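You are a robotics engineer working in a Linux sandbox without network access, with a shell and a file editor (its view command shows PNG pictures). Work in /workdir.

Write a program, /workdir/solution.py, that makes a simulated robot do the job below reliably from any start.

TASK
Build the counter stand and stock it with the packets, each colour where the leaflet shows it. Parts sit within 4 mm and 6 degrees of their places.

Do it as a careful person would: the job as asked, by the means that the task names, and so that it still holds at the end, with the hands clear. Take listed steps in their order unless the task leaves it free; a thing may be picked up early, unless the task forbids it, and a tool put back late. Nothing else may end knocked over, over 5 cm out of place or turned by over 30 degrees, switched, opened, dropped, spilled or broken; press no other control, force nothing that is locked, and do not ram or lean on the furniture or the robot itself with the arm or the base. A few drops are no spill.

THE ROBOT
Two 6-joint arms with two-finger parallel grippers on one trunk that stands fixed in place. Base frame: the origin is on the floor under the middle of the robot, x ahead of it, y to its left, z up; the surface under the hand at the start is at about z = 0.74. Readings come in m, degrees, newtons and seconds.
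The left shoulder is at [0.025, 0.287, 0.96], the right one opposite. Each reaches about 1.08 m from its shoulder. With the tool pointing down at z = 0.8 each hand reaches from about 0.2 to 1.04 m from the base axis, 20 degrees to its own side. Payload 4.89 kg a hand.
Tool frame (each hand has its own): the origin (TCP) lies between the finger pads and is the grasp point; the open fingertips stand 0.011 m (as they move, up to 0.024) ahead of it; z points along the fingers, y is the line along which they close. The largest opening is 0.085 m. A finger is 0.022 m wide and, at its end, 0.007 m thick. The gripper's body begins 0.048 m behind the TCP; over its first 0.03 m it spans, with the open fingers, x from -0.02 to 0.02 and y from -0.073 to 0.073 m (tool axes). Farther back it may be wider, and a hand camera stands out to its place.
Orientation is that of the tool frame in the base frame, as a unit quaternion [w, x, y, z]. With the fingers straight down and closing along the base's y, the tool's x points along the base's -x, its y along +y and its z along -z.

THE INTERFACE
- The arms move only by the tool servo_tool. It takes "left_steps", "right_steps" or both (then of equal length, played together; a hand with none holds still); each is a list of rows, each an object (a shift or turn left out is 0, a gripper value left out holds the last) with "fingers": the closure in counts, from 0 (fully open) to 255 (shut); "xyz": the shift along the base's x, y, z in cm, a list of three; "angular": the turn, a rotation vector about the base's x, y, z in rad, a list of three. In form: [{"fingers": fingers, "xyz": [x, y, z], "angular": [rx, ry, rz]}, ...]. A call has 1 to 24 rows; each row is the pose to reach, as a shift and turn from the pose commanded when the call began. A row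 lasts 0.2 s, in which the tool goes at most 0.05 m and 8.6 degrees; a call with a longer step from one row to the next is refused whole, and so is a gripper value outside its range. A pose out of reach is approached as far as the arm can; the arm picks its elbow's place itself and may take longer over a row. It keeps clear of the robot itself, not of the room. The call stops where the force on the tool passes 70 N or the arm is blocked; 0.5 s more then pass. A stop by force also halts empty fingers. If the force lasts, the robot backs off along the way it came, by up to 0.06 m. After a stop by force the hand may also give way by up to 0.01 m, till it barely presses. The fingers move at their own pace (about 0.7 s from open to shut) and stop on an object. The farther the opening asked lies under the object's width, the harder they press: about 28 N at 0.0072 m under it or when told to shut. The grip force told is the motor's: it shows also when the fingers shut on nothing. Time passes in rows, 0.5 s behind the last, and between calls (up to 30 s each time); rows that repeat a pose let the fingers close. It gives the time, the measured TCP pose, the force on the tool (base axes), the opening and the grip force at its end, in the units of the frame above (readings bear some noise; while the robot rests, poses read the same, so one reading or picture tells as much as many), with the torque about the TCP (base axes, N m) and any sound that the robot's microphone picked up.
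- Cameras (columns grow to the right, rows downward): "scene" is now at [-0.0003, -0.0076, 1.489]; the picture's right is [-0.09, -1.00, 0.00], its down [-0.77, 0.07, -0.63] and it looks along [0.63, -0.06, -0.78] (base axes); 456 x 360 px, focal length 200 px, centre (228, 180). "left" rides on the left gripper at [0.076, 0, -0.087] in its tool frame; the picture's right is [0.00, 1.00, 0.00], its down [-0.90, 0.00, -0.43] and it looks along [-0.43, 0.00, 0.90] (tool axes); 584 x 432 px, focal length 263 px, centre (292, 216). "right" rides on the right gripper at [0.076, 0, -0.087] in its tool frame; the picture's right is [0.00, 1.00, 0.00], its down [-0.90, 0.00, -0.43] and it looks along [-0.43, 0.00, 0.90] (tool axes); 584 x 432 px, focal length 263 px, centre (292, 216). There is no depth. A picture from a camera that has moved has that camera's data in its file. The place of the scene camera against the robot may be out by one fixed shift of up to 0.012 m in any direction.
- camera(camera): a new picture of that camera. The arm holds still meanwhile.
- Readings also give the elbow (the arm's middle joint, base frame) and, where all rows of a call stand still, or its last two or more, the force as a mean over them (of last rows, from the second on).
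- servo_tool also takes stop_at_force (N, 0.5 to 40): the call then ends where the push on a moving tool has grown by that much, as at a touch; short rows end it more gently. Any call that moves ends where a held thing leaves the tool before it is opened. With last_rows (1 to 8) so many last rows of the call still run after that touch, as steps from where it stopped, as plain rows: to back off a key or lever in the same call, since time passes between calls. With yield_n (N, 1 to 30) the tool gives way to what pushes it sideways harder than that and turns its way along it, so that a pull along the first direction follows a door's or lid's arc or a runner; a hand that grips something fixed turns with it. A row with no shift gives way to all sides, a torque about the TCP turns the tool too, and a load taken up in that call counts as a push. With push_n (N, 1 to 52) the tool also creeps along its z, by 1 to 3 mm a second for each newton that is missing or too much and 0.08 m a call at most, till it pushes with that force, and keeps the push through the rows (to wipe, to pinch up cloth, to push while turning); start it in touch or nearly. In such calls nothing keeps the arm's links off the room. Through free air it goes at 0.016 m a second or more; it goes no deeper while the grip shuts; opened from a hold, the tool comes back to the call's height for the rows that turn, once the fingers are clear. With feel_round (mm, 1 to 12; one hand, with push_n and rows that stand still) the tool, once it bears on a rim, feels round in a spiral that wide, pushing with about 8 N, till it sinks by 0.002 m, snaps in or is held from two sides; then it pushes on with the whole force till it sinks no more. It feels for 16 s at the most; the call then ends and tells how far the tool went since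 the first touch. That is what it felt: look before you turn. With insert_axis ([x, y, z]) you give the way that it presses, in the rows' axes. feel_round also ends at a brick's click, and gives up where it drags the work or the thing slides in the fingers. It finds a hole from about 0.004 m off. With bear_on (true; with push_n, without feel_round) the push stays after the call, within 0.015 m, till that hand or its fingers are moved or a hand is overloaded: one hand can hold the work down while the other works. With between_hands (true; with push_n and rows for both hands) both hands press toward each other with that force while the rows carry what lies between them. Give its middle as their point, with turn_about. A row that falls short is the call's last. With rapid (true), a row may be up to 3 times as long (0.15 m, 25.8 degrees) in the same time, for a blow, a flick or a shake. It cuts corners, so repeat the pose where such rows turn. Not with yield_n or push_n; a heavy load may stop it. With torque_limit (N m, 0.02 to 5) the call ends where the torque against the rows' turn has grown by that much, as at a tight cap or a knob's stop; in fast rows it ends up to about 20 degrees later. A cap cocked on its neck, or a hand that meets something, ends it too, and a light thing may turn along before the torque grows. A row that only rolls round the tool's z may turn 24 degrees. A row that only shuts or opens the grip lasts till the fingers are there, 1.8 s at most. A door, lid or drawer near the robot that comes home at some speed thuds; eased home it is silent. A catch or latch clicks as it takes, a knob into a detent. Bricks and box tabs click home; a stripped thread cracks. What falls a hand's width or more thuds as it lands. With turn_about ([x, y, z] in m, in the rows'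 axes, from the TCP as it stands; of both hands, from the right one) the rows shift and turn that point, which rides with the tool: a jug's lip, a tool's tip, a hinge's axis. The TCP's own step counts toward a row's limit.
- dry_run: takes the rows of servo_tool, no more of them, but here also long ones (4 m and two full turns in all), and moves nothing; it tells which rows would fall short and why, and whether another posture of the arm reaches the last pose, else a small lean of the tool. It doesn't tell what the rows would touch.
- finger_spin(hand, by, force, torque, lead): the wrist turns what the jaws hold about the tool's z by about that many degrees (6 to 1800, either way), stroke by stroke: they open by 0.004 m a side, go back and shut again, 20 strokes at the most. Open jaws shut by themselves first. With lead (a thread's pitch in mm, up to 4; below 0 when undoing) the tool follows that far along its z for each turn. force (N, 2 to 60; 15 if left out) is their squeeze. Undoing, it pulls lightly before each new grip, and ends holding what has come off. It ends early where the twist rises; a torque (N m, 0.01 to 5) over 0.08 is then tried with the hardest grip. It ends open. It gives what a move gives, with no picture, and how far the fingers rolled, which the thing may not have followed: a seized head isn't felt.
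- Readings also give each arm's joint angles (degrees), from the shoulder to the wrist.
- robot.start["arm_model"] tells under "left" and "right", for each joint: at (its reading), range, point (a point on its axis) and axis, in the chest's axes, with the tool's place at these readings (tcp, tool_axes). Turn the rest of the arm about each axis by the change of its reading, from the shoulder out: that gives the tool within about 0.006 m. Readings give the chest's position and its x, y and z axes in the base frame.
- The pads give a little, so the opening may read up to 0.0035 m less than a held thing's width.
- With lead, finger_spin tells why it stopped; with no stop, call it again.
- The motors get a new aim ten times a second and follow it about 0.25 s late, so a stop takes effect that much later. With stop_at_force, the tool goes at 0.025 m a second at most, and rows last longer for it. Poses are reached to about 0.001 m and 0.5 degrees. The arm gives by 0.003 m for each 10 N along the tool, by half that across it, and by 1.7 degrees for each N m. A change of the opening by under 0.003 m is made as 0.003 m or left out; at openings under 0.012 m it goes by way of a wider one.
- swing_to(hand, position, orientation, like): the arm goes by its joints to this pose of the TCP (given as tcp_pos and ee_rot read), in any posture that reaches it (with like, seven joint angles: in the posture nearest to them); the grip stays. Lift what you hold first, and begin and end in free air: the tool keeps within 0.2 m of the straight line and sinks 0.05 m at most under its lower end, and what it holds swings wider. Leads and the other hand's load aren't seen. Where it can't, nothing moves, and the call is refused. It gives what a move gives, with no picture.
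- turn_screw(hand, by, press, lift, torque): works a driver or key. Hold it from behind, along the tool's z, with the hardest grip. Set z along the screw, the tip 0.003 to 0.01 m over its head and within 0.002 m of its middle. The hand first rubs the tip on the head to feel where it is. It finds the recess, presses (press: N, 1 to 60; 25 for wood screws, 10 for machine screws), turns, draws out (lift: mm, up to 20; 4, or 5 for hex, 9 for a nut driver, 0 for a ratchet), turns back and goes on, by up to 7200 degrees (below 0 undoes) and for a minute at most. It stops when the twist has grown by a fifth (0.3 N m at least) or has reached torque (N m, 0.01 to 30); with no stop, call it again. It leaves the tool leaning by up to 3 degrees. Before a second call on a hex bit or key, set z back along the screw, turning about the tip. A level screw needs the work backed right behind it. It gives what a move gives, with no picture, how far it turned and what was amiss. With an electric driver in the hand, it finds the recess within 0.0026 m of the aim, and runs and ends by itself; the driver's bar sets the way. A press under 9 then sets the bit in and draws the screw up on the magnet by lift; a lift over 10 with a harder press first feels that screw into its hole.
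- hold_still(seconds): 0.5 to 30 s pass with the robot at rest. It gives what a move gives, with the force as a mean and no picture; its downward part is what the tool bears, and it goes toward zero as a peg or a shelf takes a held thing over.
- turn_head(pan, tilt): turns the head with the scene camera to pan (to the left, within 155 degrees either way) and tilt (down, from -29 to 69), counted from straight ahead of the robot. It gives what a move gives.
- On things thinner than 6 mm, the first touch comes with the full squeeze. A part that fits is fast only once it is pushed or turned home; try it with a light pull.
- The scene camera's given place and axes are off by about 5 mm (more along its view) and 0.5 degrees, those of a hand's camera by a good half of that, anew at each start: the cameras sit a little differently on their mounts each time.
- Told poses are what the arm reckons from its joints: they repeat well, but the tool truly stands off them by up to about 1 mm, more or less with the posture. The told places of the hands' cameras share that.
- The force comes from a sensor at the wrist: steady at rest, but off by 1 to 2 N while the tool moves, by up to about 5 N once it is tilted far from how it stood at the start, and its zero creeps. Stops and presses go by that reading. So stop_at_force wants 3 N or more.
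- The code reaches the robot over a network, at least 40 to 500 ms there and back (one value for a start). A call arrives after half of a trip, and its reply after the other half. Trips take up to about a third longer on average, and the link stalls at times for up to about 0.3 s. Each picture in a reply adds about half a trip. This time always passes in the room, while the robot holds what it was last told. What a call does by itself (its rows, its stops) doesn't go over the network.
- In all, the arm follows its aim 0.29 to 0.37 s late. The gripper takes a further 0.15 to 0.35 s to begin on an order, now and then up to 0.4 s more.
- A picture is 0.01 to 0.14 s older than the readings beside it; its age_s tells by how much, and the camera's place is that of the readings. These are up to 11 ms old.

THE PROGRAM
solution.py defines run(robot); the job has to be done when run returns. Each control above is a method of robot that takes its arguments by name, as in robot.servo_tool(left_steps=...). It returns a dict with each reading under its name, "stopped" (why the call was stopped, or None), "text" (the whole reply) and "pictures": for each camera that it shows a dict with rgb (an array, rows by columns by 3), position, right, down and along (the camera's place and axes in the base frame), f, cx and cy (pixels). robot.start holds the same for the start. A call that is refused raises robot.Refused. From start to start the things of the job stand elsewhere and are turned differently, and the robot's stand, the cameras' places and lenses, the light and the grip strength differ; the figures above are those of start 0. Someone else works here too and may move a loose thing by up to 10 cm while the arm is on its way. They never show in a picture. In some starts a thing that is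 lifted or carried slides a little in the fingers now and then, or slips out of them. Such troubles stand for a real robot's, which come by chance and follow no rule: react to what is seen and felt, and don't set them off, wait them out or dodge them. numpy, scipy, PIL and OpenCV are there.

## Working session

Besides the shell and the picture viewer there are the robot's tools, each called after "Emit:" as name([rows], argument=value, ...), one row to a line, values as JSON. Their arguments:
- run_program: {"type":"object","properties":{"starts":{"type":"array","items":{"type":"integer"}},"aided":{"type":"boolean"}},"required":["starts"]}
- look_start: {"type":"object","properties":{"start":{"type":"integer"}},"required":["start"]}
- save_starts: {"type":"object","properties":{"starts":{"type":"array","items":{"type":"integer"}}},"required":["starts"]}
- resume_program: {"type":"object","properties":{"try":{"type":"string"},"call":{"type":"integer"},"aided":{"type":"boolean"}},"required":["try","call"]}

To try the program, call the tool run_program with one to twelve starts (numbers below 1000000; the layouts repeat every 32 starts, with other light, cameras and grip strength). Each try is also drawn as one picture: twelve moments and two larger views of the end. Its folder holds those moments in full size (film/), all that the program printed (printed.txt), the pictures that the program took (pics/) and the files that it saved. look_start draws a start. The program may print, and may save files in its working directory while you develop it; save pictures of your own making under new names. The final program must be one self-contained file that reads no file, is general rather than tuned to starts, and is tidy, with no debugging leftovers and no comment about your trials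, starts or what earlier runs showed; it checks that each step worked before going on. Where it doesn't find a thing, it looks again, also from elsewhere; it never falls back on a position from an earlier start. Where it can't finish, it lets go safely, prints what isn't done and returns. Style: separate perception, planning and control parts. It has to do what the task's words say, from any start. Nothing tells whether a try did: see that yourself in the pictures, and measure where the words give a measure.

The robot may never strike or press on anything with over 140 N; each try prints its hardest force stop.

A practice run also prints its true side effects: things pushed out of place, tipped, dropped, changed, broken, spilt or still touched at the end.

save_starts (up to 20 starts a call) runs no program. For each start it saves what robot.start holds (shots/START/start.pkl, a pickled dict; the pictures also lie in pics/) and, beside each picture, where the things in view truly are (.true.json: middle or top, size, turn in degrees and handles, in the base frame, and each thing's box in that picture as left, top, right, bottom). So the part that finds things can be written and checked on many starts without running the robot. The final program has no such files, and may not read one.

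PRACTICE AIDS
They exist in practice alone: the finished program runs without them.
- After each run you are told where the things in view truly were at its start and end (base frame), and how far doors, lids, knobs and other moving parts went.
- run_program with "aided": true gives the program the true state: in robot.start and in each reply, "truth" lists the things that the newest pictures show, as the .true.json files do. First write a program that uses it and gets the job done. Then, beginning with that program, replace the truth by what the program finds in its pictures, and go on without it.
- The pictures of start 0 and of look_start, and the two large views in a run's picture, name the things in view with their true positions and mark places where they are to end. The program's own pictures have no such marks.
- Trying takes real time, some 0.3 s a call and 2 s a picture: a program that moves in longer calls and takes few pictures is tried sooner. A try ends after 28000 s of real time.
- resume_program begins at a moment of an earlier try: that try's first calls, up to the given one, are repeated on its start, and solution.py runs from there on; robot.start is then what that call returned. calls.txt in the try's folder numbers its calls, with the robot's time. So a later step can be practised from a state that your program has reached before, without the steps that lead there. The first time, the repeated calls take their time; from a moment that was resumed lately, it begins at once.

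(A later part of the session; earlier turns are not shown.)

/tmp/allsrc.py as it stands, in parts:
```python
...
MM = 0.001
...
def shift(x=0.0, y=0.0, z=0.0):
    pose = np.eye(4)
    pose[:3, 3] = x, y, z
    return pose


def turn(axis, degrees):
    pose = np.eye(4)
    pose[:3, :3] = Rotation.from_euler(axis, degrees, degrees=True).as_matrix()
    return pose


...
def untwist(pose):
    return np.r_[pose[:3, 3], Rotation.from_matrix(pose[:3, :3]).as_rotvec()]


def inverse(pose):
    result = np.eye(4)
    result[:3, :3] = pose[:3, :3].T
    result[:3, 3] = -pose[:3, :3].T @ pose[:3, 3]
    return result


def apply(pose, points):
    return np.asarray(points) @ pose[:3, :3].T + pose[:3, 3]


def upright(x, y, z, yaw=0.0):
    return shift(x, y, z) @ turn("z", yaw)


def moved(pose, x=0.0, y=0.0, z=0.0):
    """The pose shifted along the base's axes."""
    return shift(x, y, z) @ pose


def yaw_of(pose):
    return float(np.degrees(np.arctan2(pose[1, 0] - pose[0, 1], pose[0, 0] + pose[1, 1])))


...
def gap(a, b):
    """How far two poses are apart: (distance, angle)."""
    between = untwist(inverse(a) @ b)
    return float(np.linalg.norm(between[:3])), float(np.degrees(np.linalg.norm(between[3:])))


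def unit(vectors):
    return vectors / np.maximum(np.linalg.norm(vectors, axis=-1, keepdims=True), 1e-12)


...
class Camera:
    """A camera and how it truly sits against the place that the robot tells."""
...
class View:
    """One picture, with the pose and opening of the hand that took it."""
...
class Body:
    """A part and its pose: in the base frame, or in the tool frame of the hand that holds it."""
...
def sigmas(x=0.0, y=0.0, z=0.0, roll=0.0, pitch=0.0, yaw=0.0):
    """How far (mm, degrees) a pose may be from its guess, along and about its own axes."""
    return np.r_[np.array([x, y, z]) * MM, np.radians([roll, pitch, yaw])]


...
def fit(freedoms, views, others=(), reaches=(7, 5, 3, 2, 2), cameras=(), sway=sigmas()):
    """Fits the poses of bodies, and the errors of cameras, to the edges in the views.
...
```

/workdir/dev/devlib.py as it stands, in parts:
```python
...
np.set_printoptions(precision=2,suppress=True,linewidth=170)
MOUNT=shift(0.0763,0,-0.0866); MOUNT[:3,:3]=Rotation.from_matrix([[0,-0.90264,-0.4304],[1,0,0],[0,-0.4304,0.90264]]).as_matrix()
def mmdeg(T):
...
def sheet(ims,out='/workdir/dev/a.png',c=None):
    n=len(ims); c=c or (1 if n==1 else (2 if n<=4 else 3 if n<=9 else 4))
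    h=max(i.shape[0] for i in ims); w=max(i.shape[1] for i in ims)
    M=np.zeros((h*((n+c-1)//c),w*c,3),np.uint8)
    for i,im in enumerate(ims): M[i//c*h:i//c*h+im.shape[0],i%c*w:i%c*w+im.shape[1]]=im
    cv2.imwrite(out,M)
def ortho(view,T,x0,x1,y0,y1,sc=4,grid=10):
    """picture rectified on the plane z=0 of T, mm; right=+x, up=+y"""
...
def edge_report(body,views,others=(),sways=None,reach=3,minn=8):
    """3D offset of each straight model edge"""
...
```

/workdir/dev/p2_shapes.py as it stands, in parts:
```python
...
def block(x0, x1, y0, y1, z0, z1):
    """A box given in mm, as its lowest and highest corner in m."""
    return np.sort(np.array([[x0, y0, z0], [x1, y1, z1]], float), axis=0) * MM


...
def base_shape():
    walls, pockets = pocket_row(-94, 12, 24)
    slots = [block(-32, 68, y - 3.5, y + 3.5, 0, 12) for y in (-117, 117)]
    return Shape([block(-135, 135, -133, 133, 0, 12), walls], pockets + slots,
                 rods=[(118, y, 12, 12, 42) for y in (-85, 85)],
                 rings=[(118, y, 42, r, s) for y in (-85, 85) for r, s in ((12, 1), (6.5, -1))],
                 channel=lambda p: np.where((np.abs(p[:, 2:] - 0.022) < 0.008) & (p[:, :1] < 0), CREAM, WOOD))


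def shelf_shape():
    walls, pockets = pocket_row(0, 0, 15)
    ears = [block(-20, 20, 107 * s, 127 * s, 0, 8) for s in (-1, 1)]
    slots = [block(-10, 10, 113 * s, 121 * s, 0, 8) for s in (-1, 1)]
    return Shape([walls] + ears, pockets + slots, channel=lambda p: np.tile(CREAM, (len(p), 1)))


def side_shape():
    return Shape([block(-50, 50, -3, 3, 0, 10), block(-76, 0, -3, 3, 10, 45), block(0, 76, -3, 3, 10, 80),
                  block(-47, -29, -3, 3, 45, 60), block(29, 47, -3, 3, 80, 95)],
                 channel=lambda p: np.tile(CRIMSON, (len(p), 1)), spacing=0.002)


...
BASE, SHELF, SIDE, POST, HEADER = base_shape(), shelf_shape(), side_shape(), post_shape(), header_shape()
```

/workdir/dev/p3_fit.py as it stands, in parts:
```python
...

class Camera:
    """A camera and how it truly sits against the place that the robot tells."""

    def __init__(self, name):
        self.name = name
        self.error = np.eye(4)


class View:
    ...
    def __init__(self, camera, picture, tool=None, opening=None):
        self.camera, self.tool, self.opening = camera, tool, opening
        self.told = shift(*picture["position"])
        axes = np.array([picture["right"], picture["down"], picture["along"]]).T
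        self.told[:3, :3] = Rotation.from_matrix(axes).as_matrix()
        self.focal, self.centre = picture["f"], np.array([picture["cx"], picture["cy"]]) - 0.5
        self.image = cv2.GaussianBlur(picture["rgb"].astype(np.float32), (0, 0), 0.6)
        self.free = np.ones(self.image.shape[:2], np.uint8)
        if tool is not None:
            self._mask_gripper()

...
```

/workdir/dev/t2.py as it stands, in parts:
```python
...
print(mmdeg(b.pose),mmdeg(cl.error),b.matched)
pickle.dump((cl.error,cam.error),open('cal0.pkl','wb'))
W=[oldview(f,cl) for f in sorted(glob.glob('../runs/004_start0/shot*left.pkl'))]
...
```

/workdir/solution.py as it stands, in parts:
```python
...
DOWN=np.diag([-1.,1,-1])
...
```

View /workdir/dev/a.png

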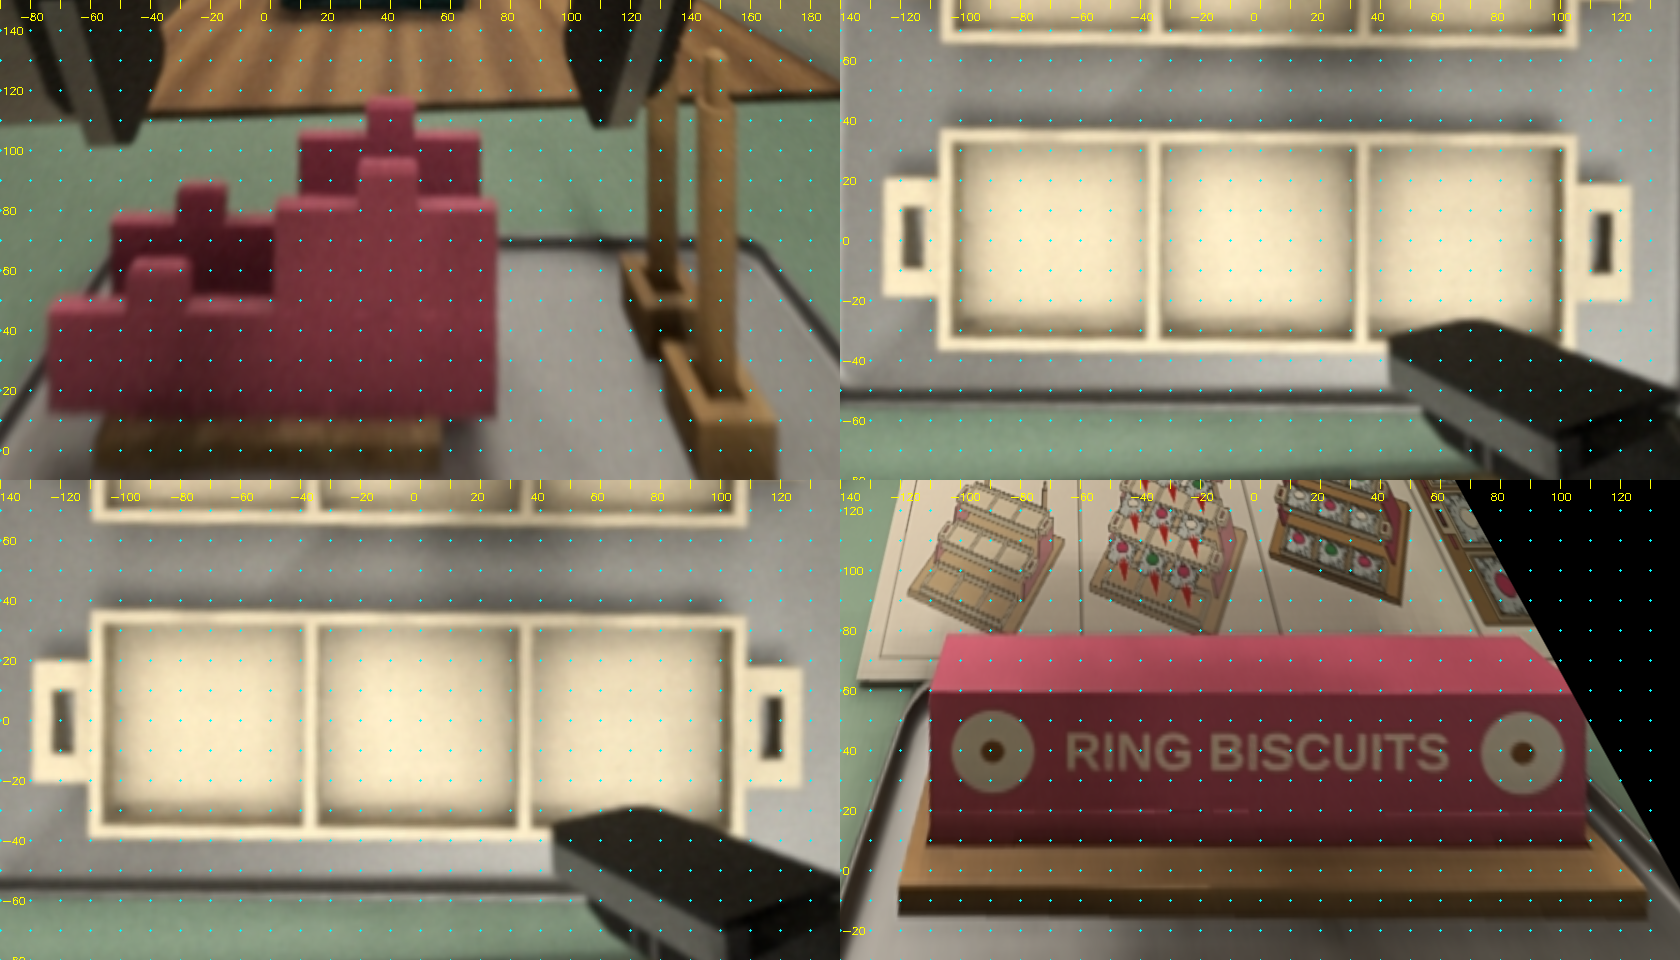

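```bash
cd /workdir/dev; python3 - <<'E'
s=open('p2_shapes.py').read()
s=s.replace("block(-32, 68, y - 3.5, y + 3.5, 0, 12)","block(-28.5, 72.5, y - 3.5, y + 3.5, 0, 12)").replace("(118, y,","(119, y,")
s=s.replace("""block(-50, 50, -3, 3, 0, 10), block(-76, 0, -3, 3, 10, 45), block(0, 76, -3, 3, 10, 80),
                  block(-47, -29, -3, 3, 45, 60), block(29, 47, -3, 3, 80, 95)""","""block(-50, 50, -3, 3, 0, 12), block(-76, 2, -3, 3, 12, 47), block(2, 76, -3, 3, 12, 82),
                  block(-48, -28, -3, 3, 47, 60), block(29, 49, -3, 3, 82, 95)""")
s=s.replace("block(-20, 20, 107 * s, 127 * s, 0, 8)","block(-20, 20, 107 * s, 127 * s, 0, 10)").replace("block(-10, 10, 113 * s, 121 * s, 0, 8)","block(-10.5, 10.5, 113.5 * s, 120.5 * s, 0, 10)")
open('p2_shapes.py','w').write(s)
E
cat > p5_kin.py <<'E'


# =====================================================================================
# Planning, first part: what the arms reach.
# =====================================================================================

@dataclass
class Posture:
    slack: float
    roll: float
    bend: float
    joints: np.ndarray


class Arm:
    """The elbow-up posture of one arm for a tool pose, in closed form."""

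    def __init__(self, model, chest):
        points, axes = np.array(model["point"]), np.array(model["axis"])
        across = axes[1]
        self.shoulder = np.array(chest) + points[0]
        self.offset = (points[6] - points[0]) @ across
        self.upper, self.fore = (np.linalg.norm(np.cross(points[j] - points[i], across))
                                 for i, j in ((1, 3), (3, 4)))
        self.wrist = abs((points[6] - points[5]) @ axes[5])
        self.hand = abs((np.array(model["tcp"]) - points[5]) @ axes[6])

    def posture(self, tool):
        """Slack is how much farther the arm could stretch; joints run from the elbow out."""
        along = tool[:3, 2]
        centre = tool[:3, 3] - self.hand * along
        reach = centre - self.shoulder
        heading = np.arctan2(reach[1], reach[0]) - np.arcsin(
            self.offset / max(np.hypot(*reach[:2]), abs(self.offset)))
        across = np.array([-np.sin(heading), np.cos(heading), 0.0])
        outward = unit(np.cross(along, across))
        knuckle = centre - self.wrist * outward
        forearm_end = knuckle - self.offset * across
        span = forearm_end - self.shoulder
        length = np.linalg.norm(span)
        part = np.clip((length ** 2 + self.upper ** 2 - self.fore ** 2) / (2 * length), 0, self.upper)
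        elbow = (self.shoulder + part * unit(span)
                 + np.sqrt(self.upper ** 2 - part ** 2) * unit(np.cross(span, across)))
        roll = np.degrees(np.arctan2(np.cross(across, tool[:3, 1]) @ along, across @ tool[:3, 1]))
        return Posture(self.upper + self.fore - length, roll, np.degrees(np.arcsin(along @ across)),
                       np.array([elbow, forearm_end, knuckle, centre]))

    def reaches(self, tool, slack=0.012):
        posture = self.posture(tool)
        return slack < posture.slack < 0.56 and abs(posture.roll) < 168 and abs(posture.bend) < 62

    def line(self, start, end, shares):
        """Poses along a straight way, turning the way round that the wrist allows."""
        spin = Rotation.from_matrix(end[:3, :3] @ start[:3, :3].T).as_rotvec()

        def along(steps):
            poses = np.tile(np.eye(4), (len(steps), 1, 1))
            poses[:, :3, 3] = start[:3, 3] + np.outer(steps, end[:3, 3] - start[:3, 3])
            poses[:, :3, :3] = Rotation.from_rotvec(np.outer(steps, spin)).as_matrix() @ start[:3, :3]
            return poses

        if np.linalg.norm(spin) > 0.2:
            rolls = [self.posture(pose).roll for pose in along(np.linspace(0, 1, 7))]
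            if np.abs(np.diff(rolls)).max() > 180:
                spin = spin - 2 * np.pi * unit(spin)
        return along(shares(np.linalg.norm(end[:3, 3] - start[:3, 3]), np.degrees(np.linalg.norm(spin))))
E
cat > p7_hand.py <<'E'


# =====================================================================================
# Control, first part: the hands.
# =====================================================================================

class Setback(Exception):
    """A step did not work out."""


def counts_for(opening):
    return int(np.clip(round(np.interp(opening, [0, 0.085], [228, 0])), 0, 255))


class Hand:
    """One arm with its gripper and camera."""

    def __init__(self, robot, name, readings):
        self.robot, self.name, self.readings = robot, name, readings
        self.arm = Arm(readings["arm_model"][name], readings["chest position"])
        self.camera = Camera(name)
        self.aim = self.pose

    @property
    def pose(self):
        w, x, y, z = self.readings[self.name + "_ee_rot"]
        pose = shift(*self.readings[self.name + "_tcp_pos"])
        pose[:3, :3] = Rotation.from_quat([x, y, z, w]).as_matrix()
        return pose

    @property
    def opening(self):
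        return self.readings[self.name + "_width"]

    @property
    def force(self):
        return np.array(self.readings[self.name + "_force"])

    def play(self, poses, fingers=None, **options):
        """Runs one row for each pose; tells why the call stopped, or None."""
        rows = []
        for pose in poses:
            spin = Rotation.from_matrix(pose[:3, :3] @ self.aim[:3, :3].T).as_rotvec()
            rows.append({"xyz": (100 * (pose[:3, 3] - self.aim[:3, 3])).tolist(), "angular": spin.tolist()})
            if fingers is not None:
                rows[-1]["fingers"] = fingers
        reply = self.robot.servo_tool(**{self.name + "_steps": rows}, **options)
        self.readings.update(reply)
        distance, angle = gap(self.pose, poses[-1])
        self.aim = self.pose if reply["stopped"] or distance > 0.02 or angle > 5 else poses[-1]
        return reply["stopped"]

    def way(self, targets, pace):
        """Row poses through the targets, easing out of and into each."""
        def shares(distance, angle):
            count = max(1, int(np.ceil(1.25 * max(distance / pace, angle / 8.0))))
            steps = np.arange(1, count + 1) / count
            return steps - 0.22 * np.sin(2 * np.pi * steps) / (2 * np.pi)

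        starts = [self.aim] + list(targets[:-1])
        return [pose for start, end in zip(starts, targets) for pose in self.arm.line(start, end, shares)]

    def go(self, *targets, pace=0.045, fingers=None, rest=1):
        """Moves through free air, and makes sure that the hand arrives."""
        poses = self.way(targets, pace) + [targets[-1]] * rest
        for part in np.array_split(np.array(poses), int(np.ceil(len(poses) / 22))):
            stopped = self.play(part, fingers)
            if stopped:
                raise Setback(f"the {self.name} hand {stopped}")
        distance, angle = gap(self.pose, targets[-1])
        if distance > 0.004 or angle > 2:
            self.aim = self.pose
            raise Setback(f"the {self.name} hand fell short by {distance / MM:.0f} mm")

    def set_fingers(self, counts, rows=1):
        self.play([self.aim] * rows, counts)

    def look(self):
        picture = self.robot.camera(camera=self.name)["pictures"][self.name]
        return View(self.camera, picture, self.pose, self.opening)
E
cat > dbg.py <<'E'


# ---- development hooks
import pickle as _pk
_n=[0]
_look=Hand.look
def _look2(self,*a,**k):
    cam=self.robot.camera; box={}
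    class R:
        def camera(_,**kw):
            box['r']=cam(**kw); return box['r']
    rb=self.robot; self.robot=R()
    try: v=_look(self,*a,**k)
    finally: self.robot=rb
    p=dict(box['r']['pictures'][self.name])
    _pk.dump(dict(p=p,name=self.name,tool=v.tool,opening=v.opening,error=self.camera.error,truth=box['r'].get('truth'),t=self.readings.get('t')),open('v%03d_%s.pkl'%(_n[0],self.name),'wb'))
    v.number=_n[0]; v.truth=box['r'].get('truth'); print('   [view %d %s]'%(_n[0],self.name)); _n[0]+=1
    return v
Hand.look=_look2
np.set_printoptions(precision=2,suppress=True,linewidth=170)
def mmdeg(T):
    v=untwist(T); return np.r_[v[:3]*1000,np.degrees(v[3:])]
def say(h,tag=''):
    d=np.r_[(h.pose[:3,3]-h.aim[:3,3])*1000,np.degrees(Rotation.from_matrix(h.pose[:3,:3]@h.aim[:3,:3].T).as_rotvec())]
    extra=[l for l in h.readings['text'].split('\n') if not l.startswith(('t:','left_','right_','chest','head','left joints','right joints','truth'))]
    print(tag,h.name,'p',h.pose[:3,3]*1000,'d',d,'F',h.force,'M',h.readings[h.name+'_ft_torque'],'w %.1f'%(h.opening*1000),'g',h.readings[h.name+'_finger_force'],*extra)
def aimcam(target,dist,yaw=0,pitch=0):
    T=turn('z',yaw)@turn('y',-pitch)@DOWN
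    T[:3,3]=np.array(target)-dist*(T[:3,:3]@[-0.43,0,0.903])-T[:3,:3]@[0.0763,0,-0.0866]
    return T
def hands(robot):
    rd=dict(robot.start)
    if 'arm_model' not in rd: rd['arm_model']=_AM
    return Hand(robot,'left',rd),Hand(robot,'right',rd)
E
python3 - <<'E'
import pickle
open('/workdir/dev/dbg.py','a').write('_AM=%r\n'%pickle.load(open('/workdir/shots/0/start.pkl','rb'))['arm_model'])
E
cat >> devlib.py <<'E'
def loadviews(run,idx=None,cams=None):
    d=glob.glob('/workdir/runs/%03d_*'%run)[0] if isinstance(run,int) else run
    cams=cams or {'left':Camera('left'),'right':Camera('right')}; out={}
    for f in sorted(glob.glob(d+'/v[0-9][0-9][0-9]_*.pkl')):
        i=int(os.path.basename(f)[1:4])
        if idx is not None and i not in idx: continue
        q=pickle.load(open(f,'rb')); v=View(cams[q['name']],q['p'],q['tool'],q['opening']); v.truth=q['truth']; v.number=i; v.raw=q['p']['rgb']; v.error=q['error']; out[i]=v
        cams[q['name']].error=q['error']
    return out,cams
def raw(v,sc=1.0,rot=True):
    im=cv2.resize(v.raw[:,:,::-1].copy(),None,fx=sc,fy=sc,interpolation=cv2.INTER_CUBIC if sc>1 else cv2.INTER_AREA)
    im=np.ascontiguousarray(im[::-1,::-1]) if rot else im
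    cv2.putText(im,str(v.number),(3,14),0,.5,(0,255,255)); return im
E
cat > mk.sh <<'E'
#!/bin/bash
# mk.sh [experiment]: builds solution.py, with the hooks and an experiment if given
cd /workdir/dev
if [ -n "$1" ]; then cat p[0-9]_*.py dbg.py "$@" > ../solution.py; else cat p[0-9]_*.py > ../solution.py; fi
python3 -c "import ast;ast.parse(open('/workdir/solution.py').read())"
E
chmod +x mk.sh; cat > e1.py <<'E'
def run(robot):
    L,R=hands(robot)
    R.go(shift(0.45,-0.1,0.95)@DOWN)
    for c in (0,50,100,150,190,228,255):
        R.set_fingers(c); say(R,c); v=R.look(); print(mmdeg(inverse(v.tool)@v.told))
    R.set_fingers(0)
    for d in (0.3,0.3,0.3,-0.3,-0.3,-0.3,1,-1):
        R.go(moved(R.aim,d*MM,d*MM,0)); say(R,d)
    R.go(shift(0.45,-0.3,1.0)@DOWN)
    b=Body(BASE,upright(0.655,-0.115,0.74)); V=[]
    L.go(shift(0.55,0.1,1.0)@DOWN)
    for yaw,pitch,d in [(0,-25,0.24),(-45,20,0.26),(-110,-10,0.26),(60,-10,0.26)]:
        L.go(aimcam([0.655,-0.09,0.76],d,yaw,pitch)); V.append(L.look()); say(L); print(mmdeg(inverse(V[-1].tool)@V[-1].told))
    fit({b:sigmas(3,3,0,0,0,1)},V,cameras=[L.camera],reaches=(8,6,5,4,3,3,2),sway=sigmas(.4,.4,.4,.05,.05,.05))
    print(mmdeg(b.pose),mmdeg(L.camera.error),b.matched)
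    s=Body(SIDE,upright(0.627,0.298,0.744,-3)); s2=Body(SIDE,upright(0.629,0.338,0.744,-3))
    L.go(shift(0.55,0.1,1.0)@DOWN)
    V=[]
    for yaw,pitch,d in [(90,20,0.2),(45,15,0.2),(-60,15,0.2),(0,0,0.22)]:
        L.go(aimcam([0.63,0.31,0.80],d,yaw,pitch)); V.append(L.look())
    fit({s:sigmas(3,3,1,2,1,2),s2:sigmas(3,3,1,2,1,2)},V,sway=sigmas(.4,.4,.4,.05,.05,.05))
    print(mmdeg(s.pose),s.matched,mmdeg(s2.pose),s2.matched)
    P=upright(*s.pose[:3,3],yaw_of(s.pose))
    G=shift(0.016,0,0.078)@DOWN
    L.go(moved(P@G,z=0.06),fingers=counts_for(0.028)); say(L); L.look()
    L.go(P@G,pace=0.02); say(L)
    L.set_fingers(255); say(L,'shut'); L.look()
    L.go(moved(P@G,z=0.02),pace=0.01); say(L)
    L.go(moved(P@G,z=0.13)); say(L); L.look()
    L.go(shift(0.5,0.0,0.98)@DOWN); say(L); L.look()
    R.go(aimcam([0.485,0,0.93],0.2,90,45)); R.look()
    R.go(aimcam([0.485,0,0.92],0.19,70,60)); R.look()
    R.go(shift(0.5,-0.3,1.0)@DOWN)
    T=b.pose@shift(0.022,0.117,0)@G
    L.go(moved(T,z=0.1),moved(T,z=0.02)); say(L); v=L.look()
    h=Body(SIDE,inverse(G),'left')
    fit({b:sigmas(2,2,.5,0,0,.5),h:sigmas(2,.5,2,.5,1,.5)},[v])
    print(mmdeg(b.pose),b.matched,mmdeg(G@h.pose),h.matched,h.spread*1000)
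    R.go(aimcam(apply(b.pose,[0.022,0.117,0.02]),0.22,90,30)); R.look()
    T=b.pose@shift(0.022,0.117,0)@inverse(h.pose)
    L.go(moved(T,z=0.015),pace=0.01); say(L)
    print(L.play([moved(T,z=0.015-0.002*i) for i in range(1,11)],stop_at_force=5)); say(L,'touch'); print('depth',(L.pose[2,3]-T[2,3])*1000)
    R.look(); L.look()
    L.play([L.aim]*3); say(L,'still')
E
./mk.sh e1.py
```

```text
(no output)
```

Emit:
run_program(starts=[0], aided=true)

```text
start 0: the program ran to its end; ended at 113 s after 68 calls; force stops 0; side effects: stand side is still touched; picture: runs/006_start0/film.png
truly, at the start (base frame, m): stand base middle [0.655, -0.115, 0.761], turned -90.0 degrees; stepped side middle [0.629, 0.338, 0.791], turned -93.0 degrees; pocket shelf middle [0.682, 0.211, 0.751], turned -3.0 degrees; sign post middle [0.779, 0.329, 0.81], turned -93.0 degrees; stepped side middle [0.627, 0.298, 0.791], turned -93.0 degrees; pocket shelf middle [0.676, 0.108, 0.751], turned -3.0 degrees; sign post middle [0.777, 0.289, 0.81], turned -93.0 degrees; header sign middle [0.805, -0.415, 0.774], turned -90.0 degrees; shop packet middle [0.566, -0.396, 0.753], turned -75.0 degrees; shop packet middle [0.729, -0.33, 0.753], turned -90.0 degrees; shop packet middle [0.386, -0.392, 0.749], turned -100.0 degrees; shop packet middle [0.647, -0.5, 0.753], turned -95.0 degrees; shop packet middle [0.479, -0.327, 0.749], turned -1.0 degrees; shop packet middle [0.647, -0.415, 0.753], turned -85.0 degrees; shop packet middle [0.729, -0.5, 0.753], turned -95.0 degrees; shop packet middle [0.647, -0.33, 0.753], turned -90.0 degrees
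truly, at the end (base frame, m): stand base middle [0.655, -0.115, 0.761], turned -90.0 degrees; stepped side middle [0.629, 0.338, 0.791], turned -93.0 degrees; pocket shelf middle [0.682, 0.211, 0.751], turned -3.0 degrees; sign post middle [0.779, 0.329, 0.81], turned -93.0 degrees; stepped side middle [0.676, 0.002, 0.801], turned -90.0 degrees; pocket shelf middle [0.676, 0.108, 0.751], turned -3.0 degrees; sign post middle [0.777, 0.289, 0.81], turned -93.0 degrees; header sign middle [0.805, -0.415, 0.774], turned -90.0 degrees; shop packet middle [0.566, -0.396, 0.753], turned -75.0 degrees; shop packet middle [0.729, -0.33, 0.753], turned -90.0 degrees; shop packet middle [0.386, -0.392, 0.749], turned -100.0 degrees; shop packet middle [0.647, -0.5, 0.753], turned -95.0 degrees; shop packet middle [0.479, -0.327, 0.749], turned -1.0 degrees; shop packet middle [0.647, -0.415, 0.753], turned -85.0 degrees; shop packet middle [0.729, -0.5, 0.753], turned -95.0 degrees; shop packet middle [0.647, -0.33, 0.753], turned -90.0 degrees
0.04] F [-0.6 -0.2  0.1] M [0.03, -0.09, -0.02] w 85.2 g 0.0
[ 76.    -0.15 -86.83 -19.94 -20.    88.31]
   [view 10 left]
 left p [650.2 -98.3 912.3] d [-0.19 -0.31  0.21  0.16  0.28 -0.31] F [ 0.2  0.1 -0.3] M [0.0, 0.03, 0.01] w 85.2 g 0.0
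[ 76.5   -0.09 -86.43 -20.04 -19.94  88.41]
[ 654.67 -116.17  740.     -0.     -0.     -0.11] [-0.47  0.84 -1.35 -0.02  0.19  0.17] 0.9253652058432935
   [view 11 left]
   [view 12 left]
   [view 13 left]
   [view 14 left]
[626.38 298.25 742.59   0.4    0.09  -3.44] 0.7049319727891157 [628.8  337.01 742.62  -0.14   0.15  -3.6 ] 0.7298797409805735
 left p [642.  297.2 880.5] d [-0.35 -0.09 -0.09  0.1  -0.35  0.12] F [-0.1  0.3 -0.1] M [-0.04, -0.01, 0.01] w 34.3 g 0.0
   [view 15 left]
 left p [642.2 297.  820.7] d [-0.15 -0.29  0.11  0.1  -0.35  0.12] F [-0.3 -0.6 -0.1] M [0.08, -0.04, 0.03] w 34.3 g 0.0
shut left p [642.2 297.  820.7] d [-0.15 -0.29  0.11  0.1  -0.35  0.12] F [ 0.  -0.6 -0.1] M [0.08, -0.01, 0.01] w 6.0 g 26.7
   [view 16 left]
 left p [641.8 297.  840.4] d [-0.55 -0.29 -0.19  0.11 -0.23  0.12] F [ 0.   0.1 -0.9] M [-0.01, -0.03, -0.02] w 6.0 g 26.7
 left p [642.  297.  950.6] d [-0.35 -0.29  0.01  0.1  -0.35  0.12] F [-0.1 -0.2 -0.9] M [0.04, -0.03, -0.02] w 6.0 g 26.4
   [view 17 left]
 left p [499.9  -0.2 979.8] d [-0.1  -0.2  -0.2   0.23  0.   -0.23] F [-0.5  0.  -0.1] M [0.0, -0.07, 0.0] w 6.0 g 26.8
   [view 18 left]
   [view 19 right]
   [view 20 right]
 left p [693.2   0.8 838.1] d [ 0.31  0.04  0.1   0.23 -0.11 -0.12] F [-0.2 -0.6  0. ] M [0.1, -0.06, 0.01] w 6.0 g 25.9
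   [view 21 left]
[ 655.23 -115.68  739.25   -0.      0.      0.09] 0.8731343283582089 [ 1.38 -0.17 -0.64  0.13  0.15 -0.01] 0.7978723404255319 [ 0.71  0.33  1.6   5.98 16.09  3.77]
   [view 22 right]
 left p [691.4   1.6 832.8] d [-0.06 -0.13 -0.13  0.36  0.15 -0.33] F [ 0.4 -0.4  0.1] M [0.05, 0.06, 0.01] w 6.0 g 26.5
stopped in row 5 (left hand): the force on the tool changed by as much as was asked; the commanded pose now lies on the row's line, as far along as the tool got
touch left p [691.5   1.8 829.2] d [0. 0. 0. 0. 0. 0.] F [ 0.  -0.3 -0.1] M [0.04, 0.01, 0.0] w 6.0 g 26.2 stopped in row 5 (left hand): the force on the tool changed by as much as was asked; the commanded pose now lies on the row's line, as far along as the tool got
depth 11.271173715804439
   [view 23 right]
   [view 24 left]
still left p [691.5   1.8 829.4] d [ 0.    0.    0.2  -0.   -0.57 -0.  ] F [-0.2 -0.1 -0.2] M [0.02, -0.05, 0.0] w 6.0 g 26.1
```

```bash
cd /workdir; cat $(ls -d runs/* | tail -1)/printed.txt | head -60
```

```text
0 right p [ 450.  -100.   949.7] d [ 0.   0.  -0.3  0.   0.   0. ] F [-0.7  0.3 -0.5] M [-0.04, -0.11, 0.0] w 85.2 g 0.2
   [view 0 right]
[ 76.8    0.4  -86.8  -19.96 -19.9   88.43]
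50 right p [ 450.  -100.   949.7] d [ 0.   0.  -0.3  0.   0.   0. ] F [-0.7  0.4 -0.2] M [-0.05, -0.11, 0.0] w 68.4 g 0.0
   [view 1 right]
[ 76.8    0.4  -86.8  -19.96 -19.9   88.43]
100 right p [ 450.  -100.   949.7] d [ 0.   0.  -0.3  0.   0.   0. ] F [-0.8  0.4 -0.3] M [-0.06, -0.11, 0.0] w 52.3 g 0.1
   [view 2 right]
[ 76.8    0.4  -86.8  -19.96 -19.9   88.43]
150 right p [ 450.  -100.   949.7] d [ 0.   0.  -0.3  0.   0.   0. ] F [-0.7  0.3 -0.5] M [-0.03, -0.11, 0.0] w 35.3 g 0.1
   [view 3 right]
[ 76.8    0.4  -86.8  -19.96 -19.91  88.43]
190 right p [ 450.  -100.   949.7] d [ 0.   0.  -0.3  0.   0.   0. ] F [-0.7  0.3 -0.2] M [-0.03, -0.09, 0.0] w 22.1 g 0.0
   [view 4 right]
[ 76.8    0.4  -86.8  -19.96 -19.9   88.43]
228 right p [ 450.  -100.   949.7] d [ 0.   0.  -0.3  0.   0.   0. ] F [-0.7  0.3 -0.3] M [-0.04, -0.1, 0.01] w 8.4 g 0.1
   [view 5 right]
[ 76.8    0.4  -86.8  -19.96 -19.91  88.43]
255 right p [ 450.  -100.   949.7] d [ 0.   0.  -0.3  0.   0.   0. ] F [-0.8  0.2 -0.5] M [-0.03, -0.11, 0.0] w 0.0 g 22.7
   [view 6 right]
[ 76.8    0.4  -86.8  -19.96 -19.9   88.43]
0.3 right p [ 450.  -100.   949.7] d [-0.3 -0.3 -0.3  0.   0.   0. ] F [-0.7  0.2 -0.4] M [-0.03, -0.09, 0.01] w 85.2 g 0.1
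0.3 right p [450.6 -99.3 950. ] d [-0.   0.1  0.   0.   0.   0. ] F [-0.6  0.4 -0.3] M [-0.06, -0.09, 0.02] w 85.2 g 0.1
0.3 right p [450.6 -99.3 950.1] d [-0.3 -0.2  0.1  0.   0.   0. ] F [-0.8  0.1 -0.5] M [-0.02, -0.11, 0.02] w 85.2 g 0.0
-0.3 right p [450.6 -99.3 950.1] d [-0.   0.1  0.1  0.   0.   0. ] F [-0.8  0.  -0.5] M [-0.02, -0.11, 0.02] w 85.2 g 0.0
-0.3 right p [450.6 -99.3 950.1] d [0.3 0.4 0.1 0.  0.  0. ] F [-0.7  0.2 -0.4] M [-0.04, -0.1, 0.02] w 85.2 g 0.0
-0.3 right p [449.9 -99.9 949.8] d [-0.1  0.1 -0.2  0.   0.   0. ] F [-0.1  0.2 -0.9] M [-0.04, -0.02, 0.02] w 85.2 g 0.2
1 right p [450.7 -99.  949.8] d [-0.3  0.  -0.2  0.   0.   0. ] F [-0.2  0.1 -0.7] M [-0.01, -0.03, 0.02] w 85.2 g 0.1
-1 right p [ 449.9 -100.   949.8] d [-0.1  0.  -0.2  0.   0.   0. ] F [ 0.   0.  -0.8] M [0.01, 0.01, 0.03] w 85.2 g 0.1
   [view 7 left]
 left p [685.7 -90.  889.2] d [ 0.09  0.   -0.1   0.31 -0.04 -0.19] F [ 0.  -0.2 -0.7] M [0.02, 0.07, 0.02] w 85.2 g 0.0
[ 76.53  -0.4  -86.71 -19.96 -20.01  88.43]
   [view 8 left]
 left p [595.8 -30.2 887.8] d [ 0.22  0.38  0.7   0.09  0.02 -0.11] F [ 0.8  0.2 -0.2] M [-0.02, 0.08, -0.03] w 85.2 g 0.2
[ 76.22  -0.78 -86.24 -20.03 -20.    88.3 ]
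   [view 9 left]
 left p [658.7 -81.1 911.7] d [ 0.54  0.23 -0.39 -0.12 -0.03 -0.04] F [-0.6 -0.2  0.1] M [0.03, -0.09, -0.02] w 85.2 g 0.0
[ 76.    -0.15 -86.83 -19.94 -20.    88.31]
   [view 10 left]
 left p [650.2 -98.3 912.3] d [-0.19 -0.31  0.21  0.16  0.28 -0.31] F [ 0.2  0.1 -0.3] M [0.0, 0.03, 0.01] w 85.2 g 0.0
[ 76.5   -0.09 -86.43 -20.04 -19.94  88.41]
[ 654.67 -116.17  740.     -0.     -0.     -0.11] [-0.47  0.84 -1.35 -0.02  0.19  0.17] 0.9253652058432935
   [view 11 left]
   [view 12 left]
   [view 13 left]
   [view 14 left]
[626.38 298.25 742.59   0.4    0.09  -3.44] 0.7049319727891157 [628.8  337.01 742.62  -0.14   0.15  -3.6 ] 0.7298797409805735
 left p [642.  297.2 880.5] d [-0.35 -0.09 -0.09  0.1  -0.35  0.12] F [-0.1  0.3 -0.1] M [-0.04, -0.01, 0.01] w 34.3 g 0.0
   [view 15 left]
 left p [642.2 297.  820.7] d [-0.15 -0.29  0.11  0.1  -0.35  0.12] F [-0.3 -0.6 -0.1] M [0.08, -0.04, 0.03] w 34.3 g 0.0
shut left p [642.2 297.  820.7] d [-0.15 -0.29  0.11  0.1  -0.35  0.12] F [ 0.  -0.6 -0.1] M [0.08, -0.01, 0.01] w 6.0 g 26.7
   [view 16 left]
 left p [641.8 297.  840.4] d [-0.55 -0.29 -0.19  0.11 -0.23  0.12] F [ 0.   0.1 -0.9] M [-0.01, -0.03, -0.02] w 6.0 g 26.7
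 left p [642.  297.  950.6] d [-0.35 -0.29  0.01  0.1  -0.35  0.12] F [-0.1 -0.2 -0.9] M [0.04, -0.03, -0.02] w 6.0 g 26.4
   [view 17 left]
 left p [499.9  -0.2 979.8] d [-0.1  -0.2  -0.2   0.23  0.   -0.23] F [-0.5  0.  -0.1] M [0.0, -0.07, 0.0] w 6.0 g 26.8
   [view 18 left]
   [view 19 right]
   [view 20 right]
 left p [693.2   0.8 838.1] d [ 0.31  0.04  0.1   0.23 -0.11 -0.12] F [-0.2 -0.6  0. ] M [0.1, -0.06, 0.01] w 6.0 g 25.9
```

```bash
cd /workdir/dev; cat > t3.py <<'E'
from devlib import *
V,C=loadviews(6)
for i,v in V.items():
    if i>6: print(i,v.camera.name,v.tool[:3,3]*1000,(v.told[:3,3]-(v.tool@MOUNT)[:3,3])*1000,mmdeg(inverse(v.tool@MOUNT)@v.told)[3:])
sheet([raw(V[i]) for i in (3,5,15,18,19,20,21,22,23)])
E
python3 t3.py
```

```text
7 left [685.7 -90.  889.2] [-0.17 -0.41  0.19] [ 0.01 -0.04  0.04]
8 left [595.8 -30.2 887.8] [-0.41 -0.69 -0.32] [-0.03  0.03 -0.07]
9 left [658.7 -81.1 911.7] [-0.25 -0.26  0.17] [ 0.02 -0.02 -0.08]
10 left [650.2 -98.3 912.3] [-0.04 -0.24 -0.14] [0.01 0.05 0.04]
11 left [630.2 268.7 885.4] [-0.13 -0.35 -0.33] [-0.07 -0.02  0.09]
12 left [606.4 286.2 888.2] [ 0.05 -0.55 -0.11] [0.01 0.03 0.07]
13 left [613.4 339.4 888.4] [-0.05 -0.43  0.37] [ 0.11 -0.12 -0.  ]
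14 left [611.6 309.5 912.6] [ 0.17  0.03 -0.25] [ 0.1  -0.04  0.04]
15 left [642.  297.2 880.5] [ 0.19 -0.36  0.05] [0.14 0.   0.04]
16 left [642.2 297.  820.7] [ 0.29 -0.36 -0.15] [ 0.14 -0.01  0.05]
17 left [642.  297.  950.6] [-0.01 -0.46 -0.25] [ 0.15 -0.01  0.05]
18 left [499.9  -0.2 979.8] [ 0.1  -0.36  0.2 ] [ 0.03 -0.03 -0.01]
19 right [484.8 -73.6 989.1] [-0.58  0.38  0.26] [-0.1  -0.12  0.05]
20 right [459.1 -71.7 957.8] [-0.42  0.19 -0.19] [-0.   -0.04  0.06]
21 left [693.2   0.8 838.1] [ 0.17 -0.26  0.25] [ 0.13 -0.03  0.  ]
22 right [677.1 -70.9 846.7] [-0.58  0.73 -0.  ] [-0.06 -0.04  0.14]
23 right [677.  -70.7 846.9] [-0.35  0.54 -0.16] [-0.03  0.01  0.09]
24 left [691.5   1.8 829.2] [-0.25 -0.68  0.5 ] [0.01 0.04 0.01]
```

View /workdir/dev/a.png

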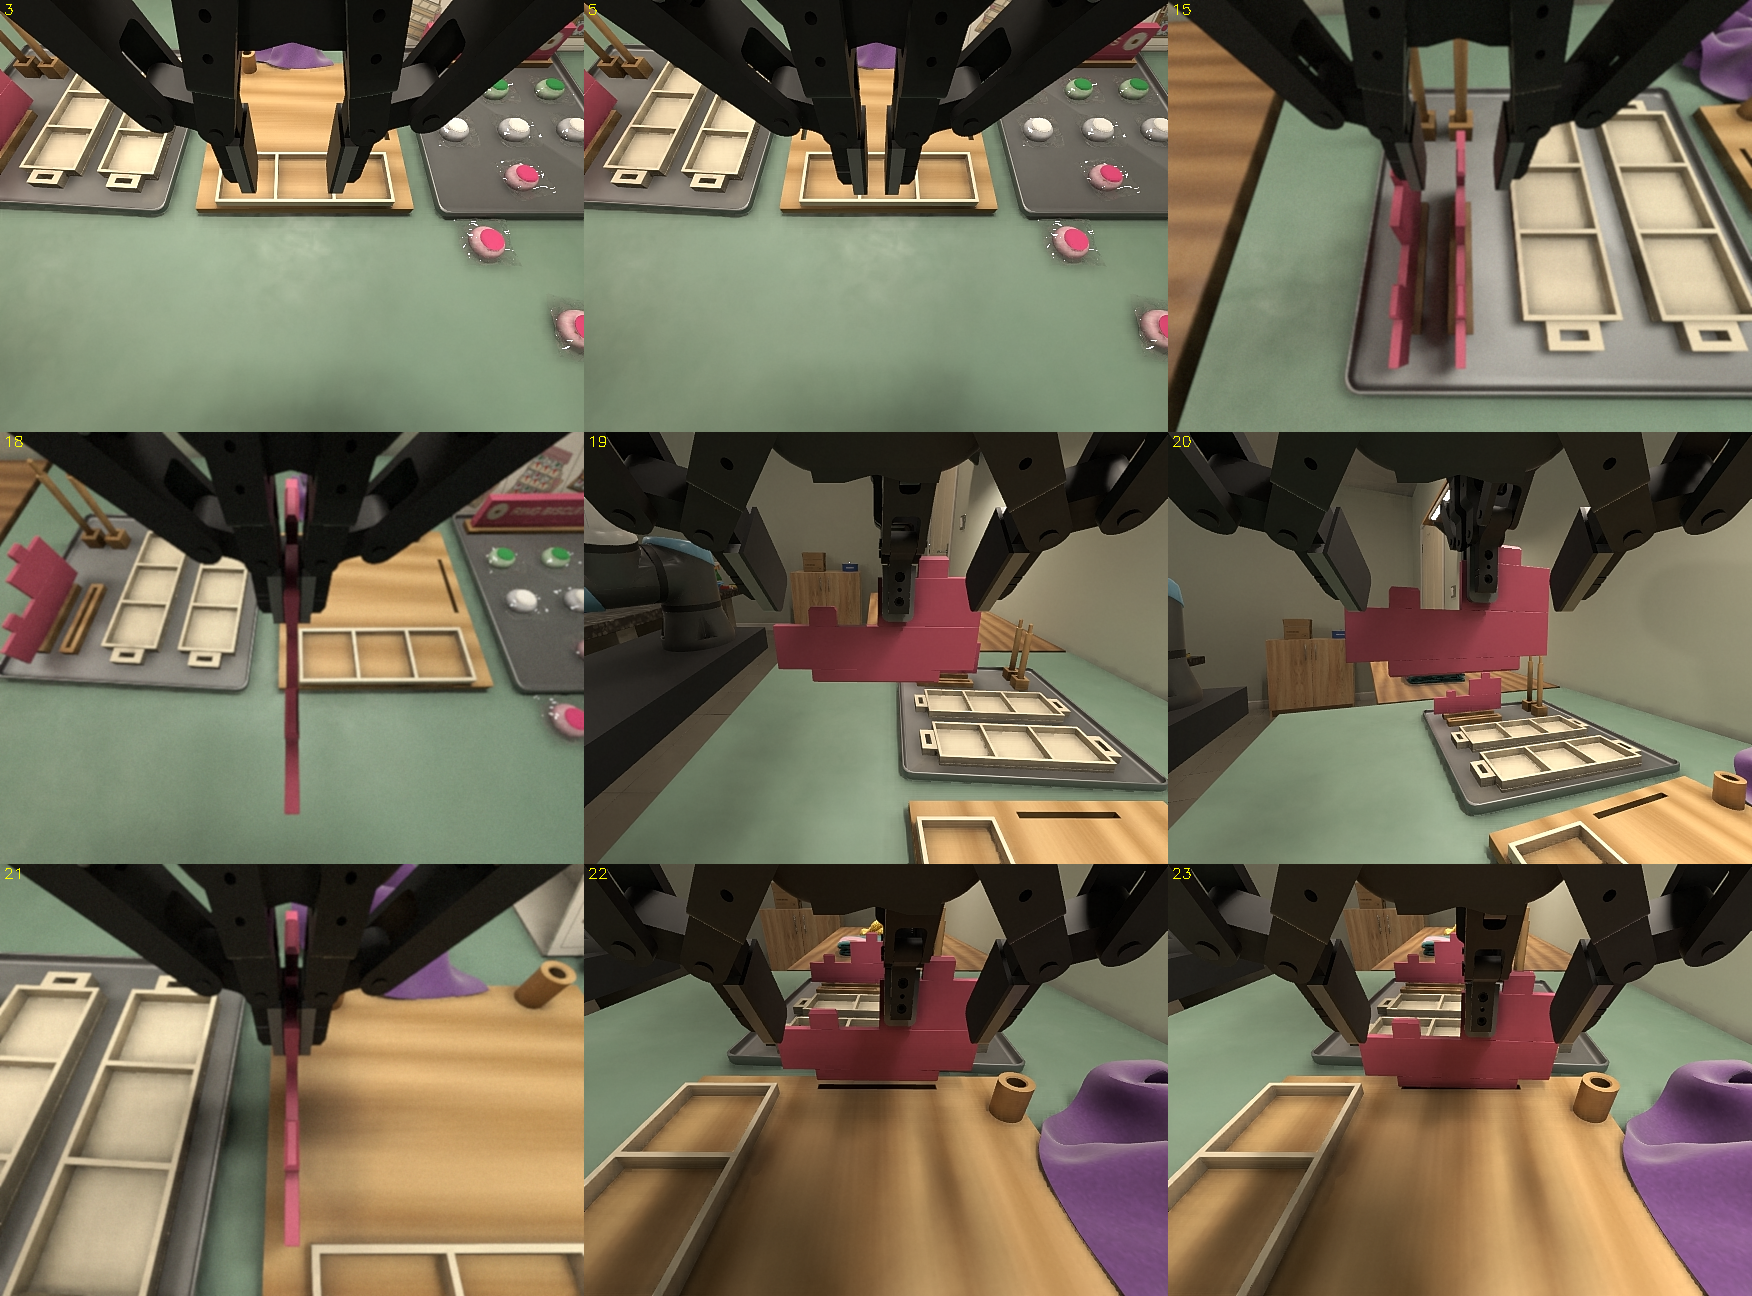

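```bash
cd /workdir/dev; python3 - <<'E'
s=open('p3_fit.py').read()
s=s.replace('''        self.told[:3, :3] = Rotation.from_matrix(axes).as_matrix()
''','''        self.told[:3, :3] = Rotation.from_matrix(axes).as_matrix()
        if tool is not None:
            self.tool = self.told @ inverse(MOUNT)
            self.tool[:3, 3] = tool[:3, 3]
            self.told = self.tool @ MOUNT
''').replace('''class Camera:''','''MOUNT = shift(0.0763, 0, -0.0866) @ turn("y", -25.49) @ turn("z", 90)


class Camera:''')
open('p3_fit.py','w').write(s)
s=open('devlib.py').read()
s=s.replace("MOUNT=shift(0.0763","M0=shift(0.0763").replace("; MOUNT[:3,:3]","; M0[:3,:3]")
open('devlib.py','w').write(s)
E
cat > t3.py <<'E'
from devlib import *
print(mmdeg(inverse(M0)@MOUNT))
V,C=loadviews(6)
C['right'].error=pickle.load(open('cal0.pkl','rb'))[1]
for grp in ([19,20],[22],[23]):
    s=Body(SIDE,(V[18] if grp[0]==19 else V[21] if grp[0]==22 else V[24]).tool@inverse(shift(0.016,0,0.078)@DOWN))
    vs=[V[i] for i in grp]
    fit({s:sigmas(3,3,3,.5,1,.5)},vs,sway=sigmas(.2,.2,.2,.02,.02,.02))
    print(mmdeg(s.pose),s.matched)
    if grp[0]==19:
        edge_report(s,vs,minn=4)
        ims=[ortho(v,s.pose@shift(y=-.003)@turn('x',90),-85,85,-15,105,5) for v in vs]
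    else:
        b=Body(BASE,upright(.655,-.115,.74)); fit({b:sigmas(2,2,1,0,0,.5)},vs); print('  base',mmdeg(b.pose),'side in base',mmdeg(inverse(b.pose)@s.pose))
        ims.append(ortho(vs[0],s.pose@shift(y=-.003)@turn('x',90),-85,85,-25,95,5))
sheet(ims)
E
python3 t3.py
```

```text
[ 0.  0.  0.  0.  0. -0.]
[485.12   2.97 902.89   0.46   0.19  -0.19] 0.5867768595041323
x= -76.0 ->  -75.73 (0.09)  y=  -3.0 ->   -4.41 (0.34) n=34
x= -50.0 ->  -50.24 (0.28)  y=  -3.0 ->   -3.06 (0.88) n=6
x= -28.0 ->  -29.03 (0.23)  y=  -3.0 ->   -2.79 (0.89) n=6
x= -28.0 ->  -29.31 (0.23)  y=   3.0 ->    2.81 (0.90) n=5
x=   2.0 ->    1.32 (0.33)  y=   3.0 ->    3.25 (0.86) n=16
x=  29.0 ->   29.60 (0.21)  y=   3.0 ->    2.91 (0.90) n=6
x=  49.0 ->   48.77 (0.25)  y=  -3.0 ->   -3.55 (0.52) n=12
x=  50.0 ->   49.81 (0.28)  y=  -3.0 ->   -3.66 (0.55) n=11
x=  76.0 ->   75.90 (0.24)  y=  -3.0 ->   -3.39 (0.37) n=47
y=  -3.0 ->   -3.94 (0.33)  z=   0.0 ->    1.08 (0.14) n=97
y=  -3.0 ->   -5.30 (0.38)  z=  12.0 ->   11.96 (0.12) n=45
y=  -3.0 ->   -6.38 (0.46)  z=  47.0 ->   46.35 (0.08) n=31
y=  -3.0 ->   -3.03 (0.90)  z=  60.0 ->   60.23 (0.17) n=9
y=  -3.0 ->   -2.88 (0.88)  z=  82.0 ->   81.54 (0.25) n=13
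y=  -3.0 ->   -3.53 (0.45)  z=  95.0 ->   94.94 (0.10) n=20
y=   3.0 ->    2.69 (0.88)  z=  47.0 ->   45.83 (0.25) n=19
y=   3.0 ->    2.94 (0.90)  z=  60.0 ->   59.70 (0.25) n=4
[677.65   2.87 759.82   0.25   0.15  -0.5 ] 0.5123674911660777
  base [ 654.76 -113.91  740.05    0.      0.     -0.08] side in base [ 22.73 116.82  19.76   0.25   0.15  -0.42]
[674.5    4.37 751.88   0.53   1.21  -0.29] 0.4360655737704918
  base [ 654.4  -114.12  740.09    0.      0.     -0.29] side in base [ 19.51 118.58  11.79   0.53   1.22  -0.01]
```

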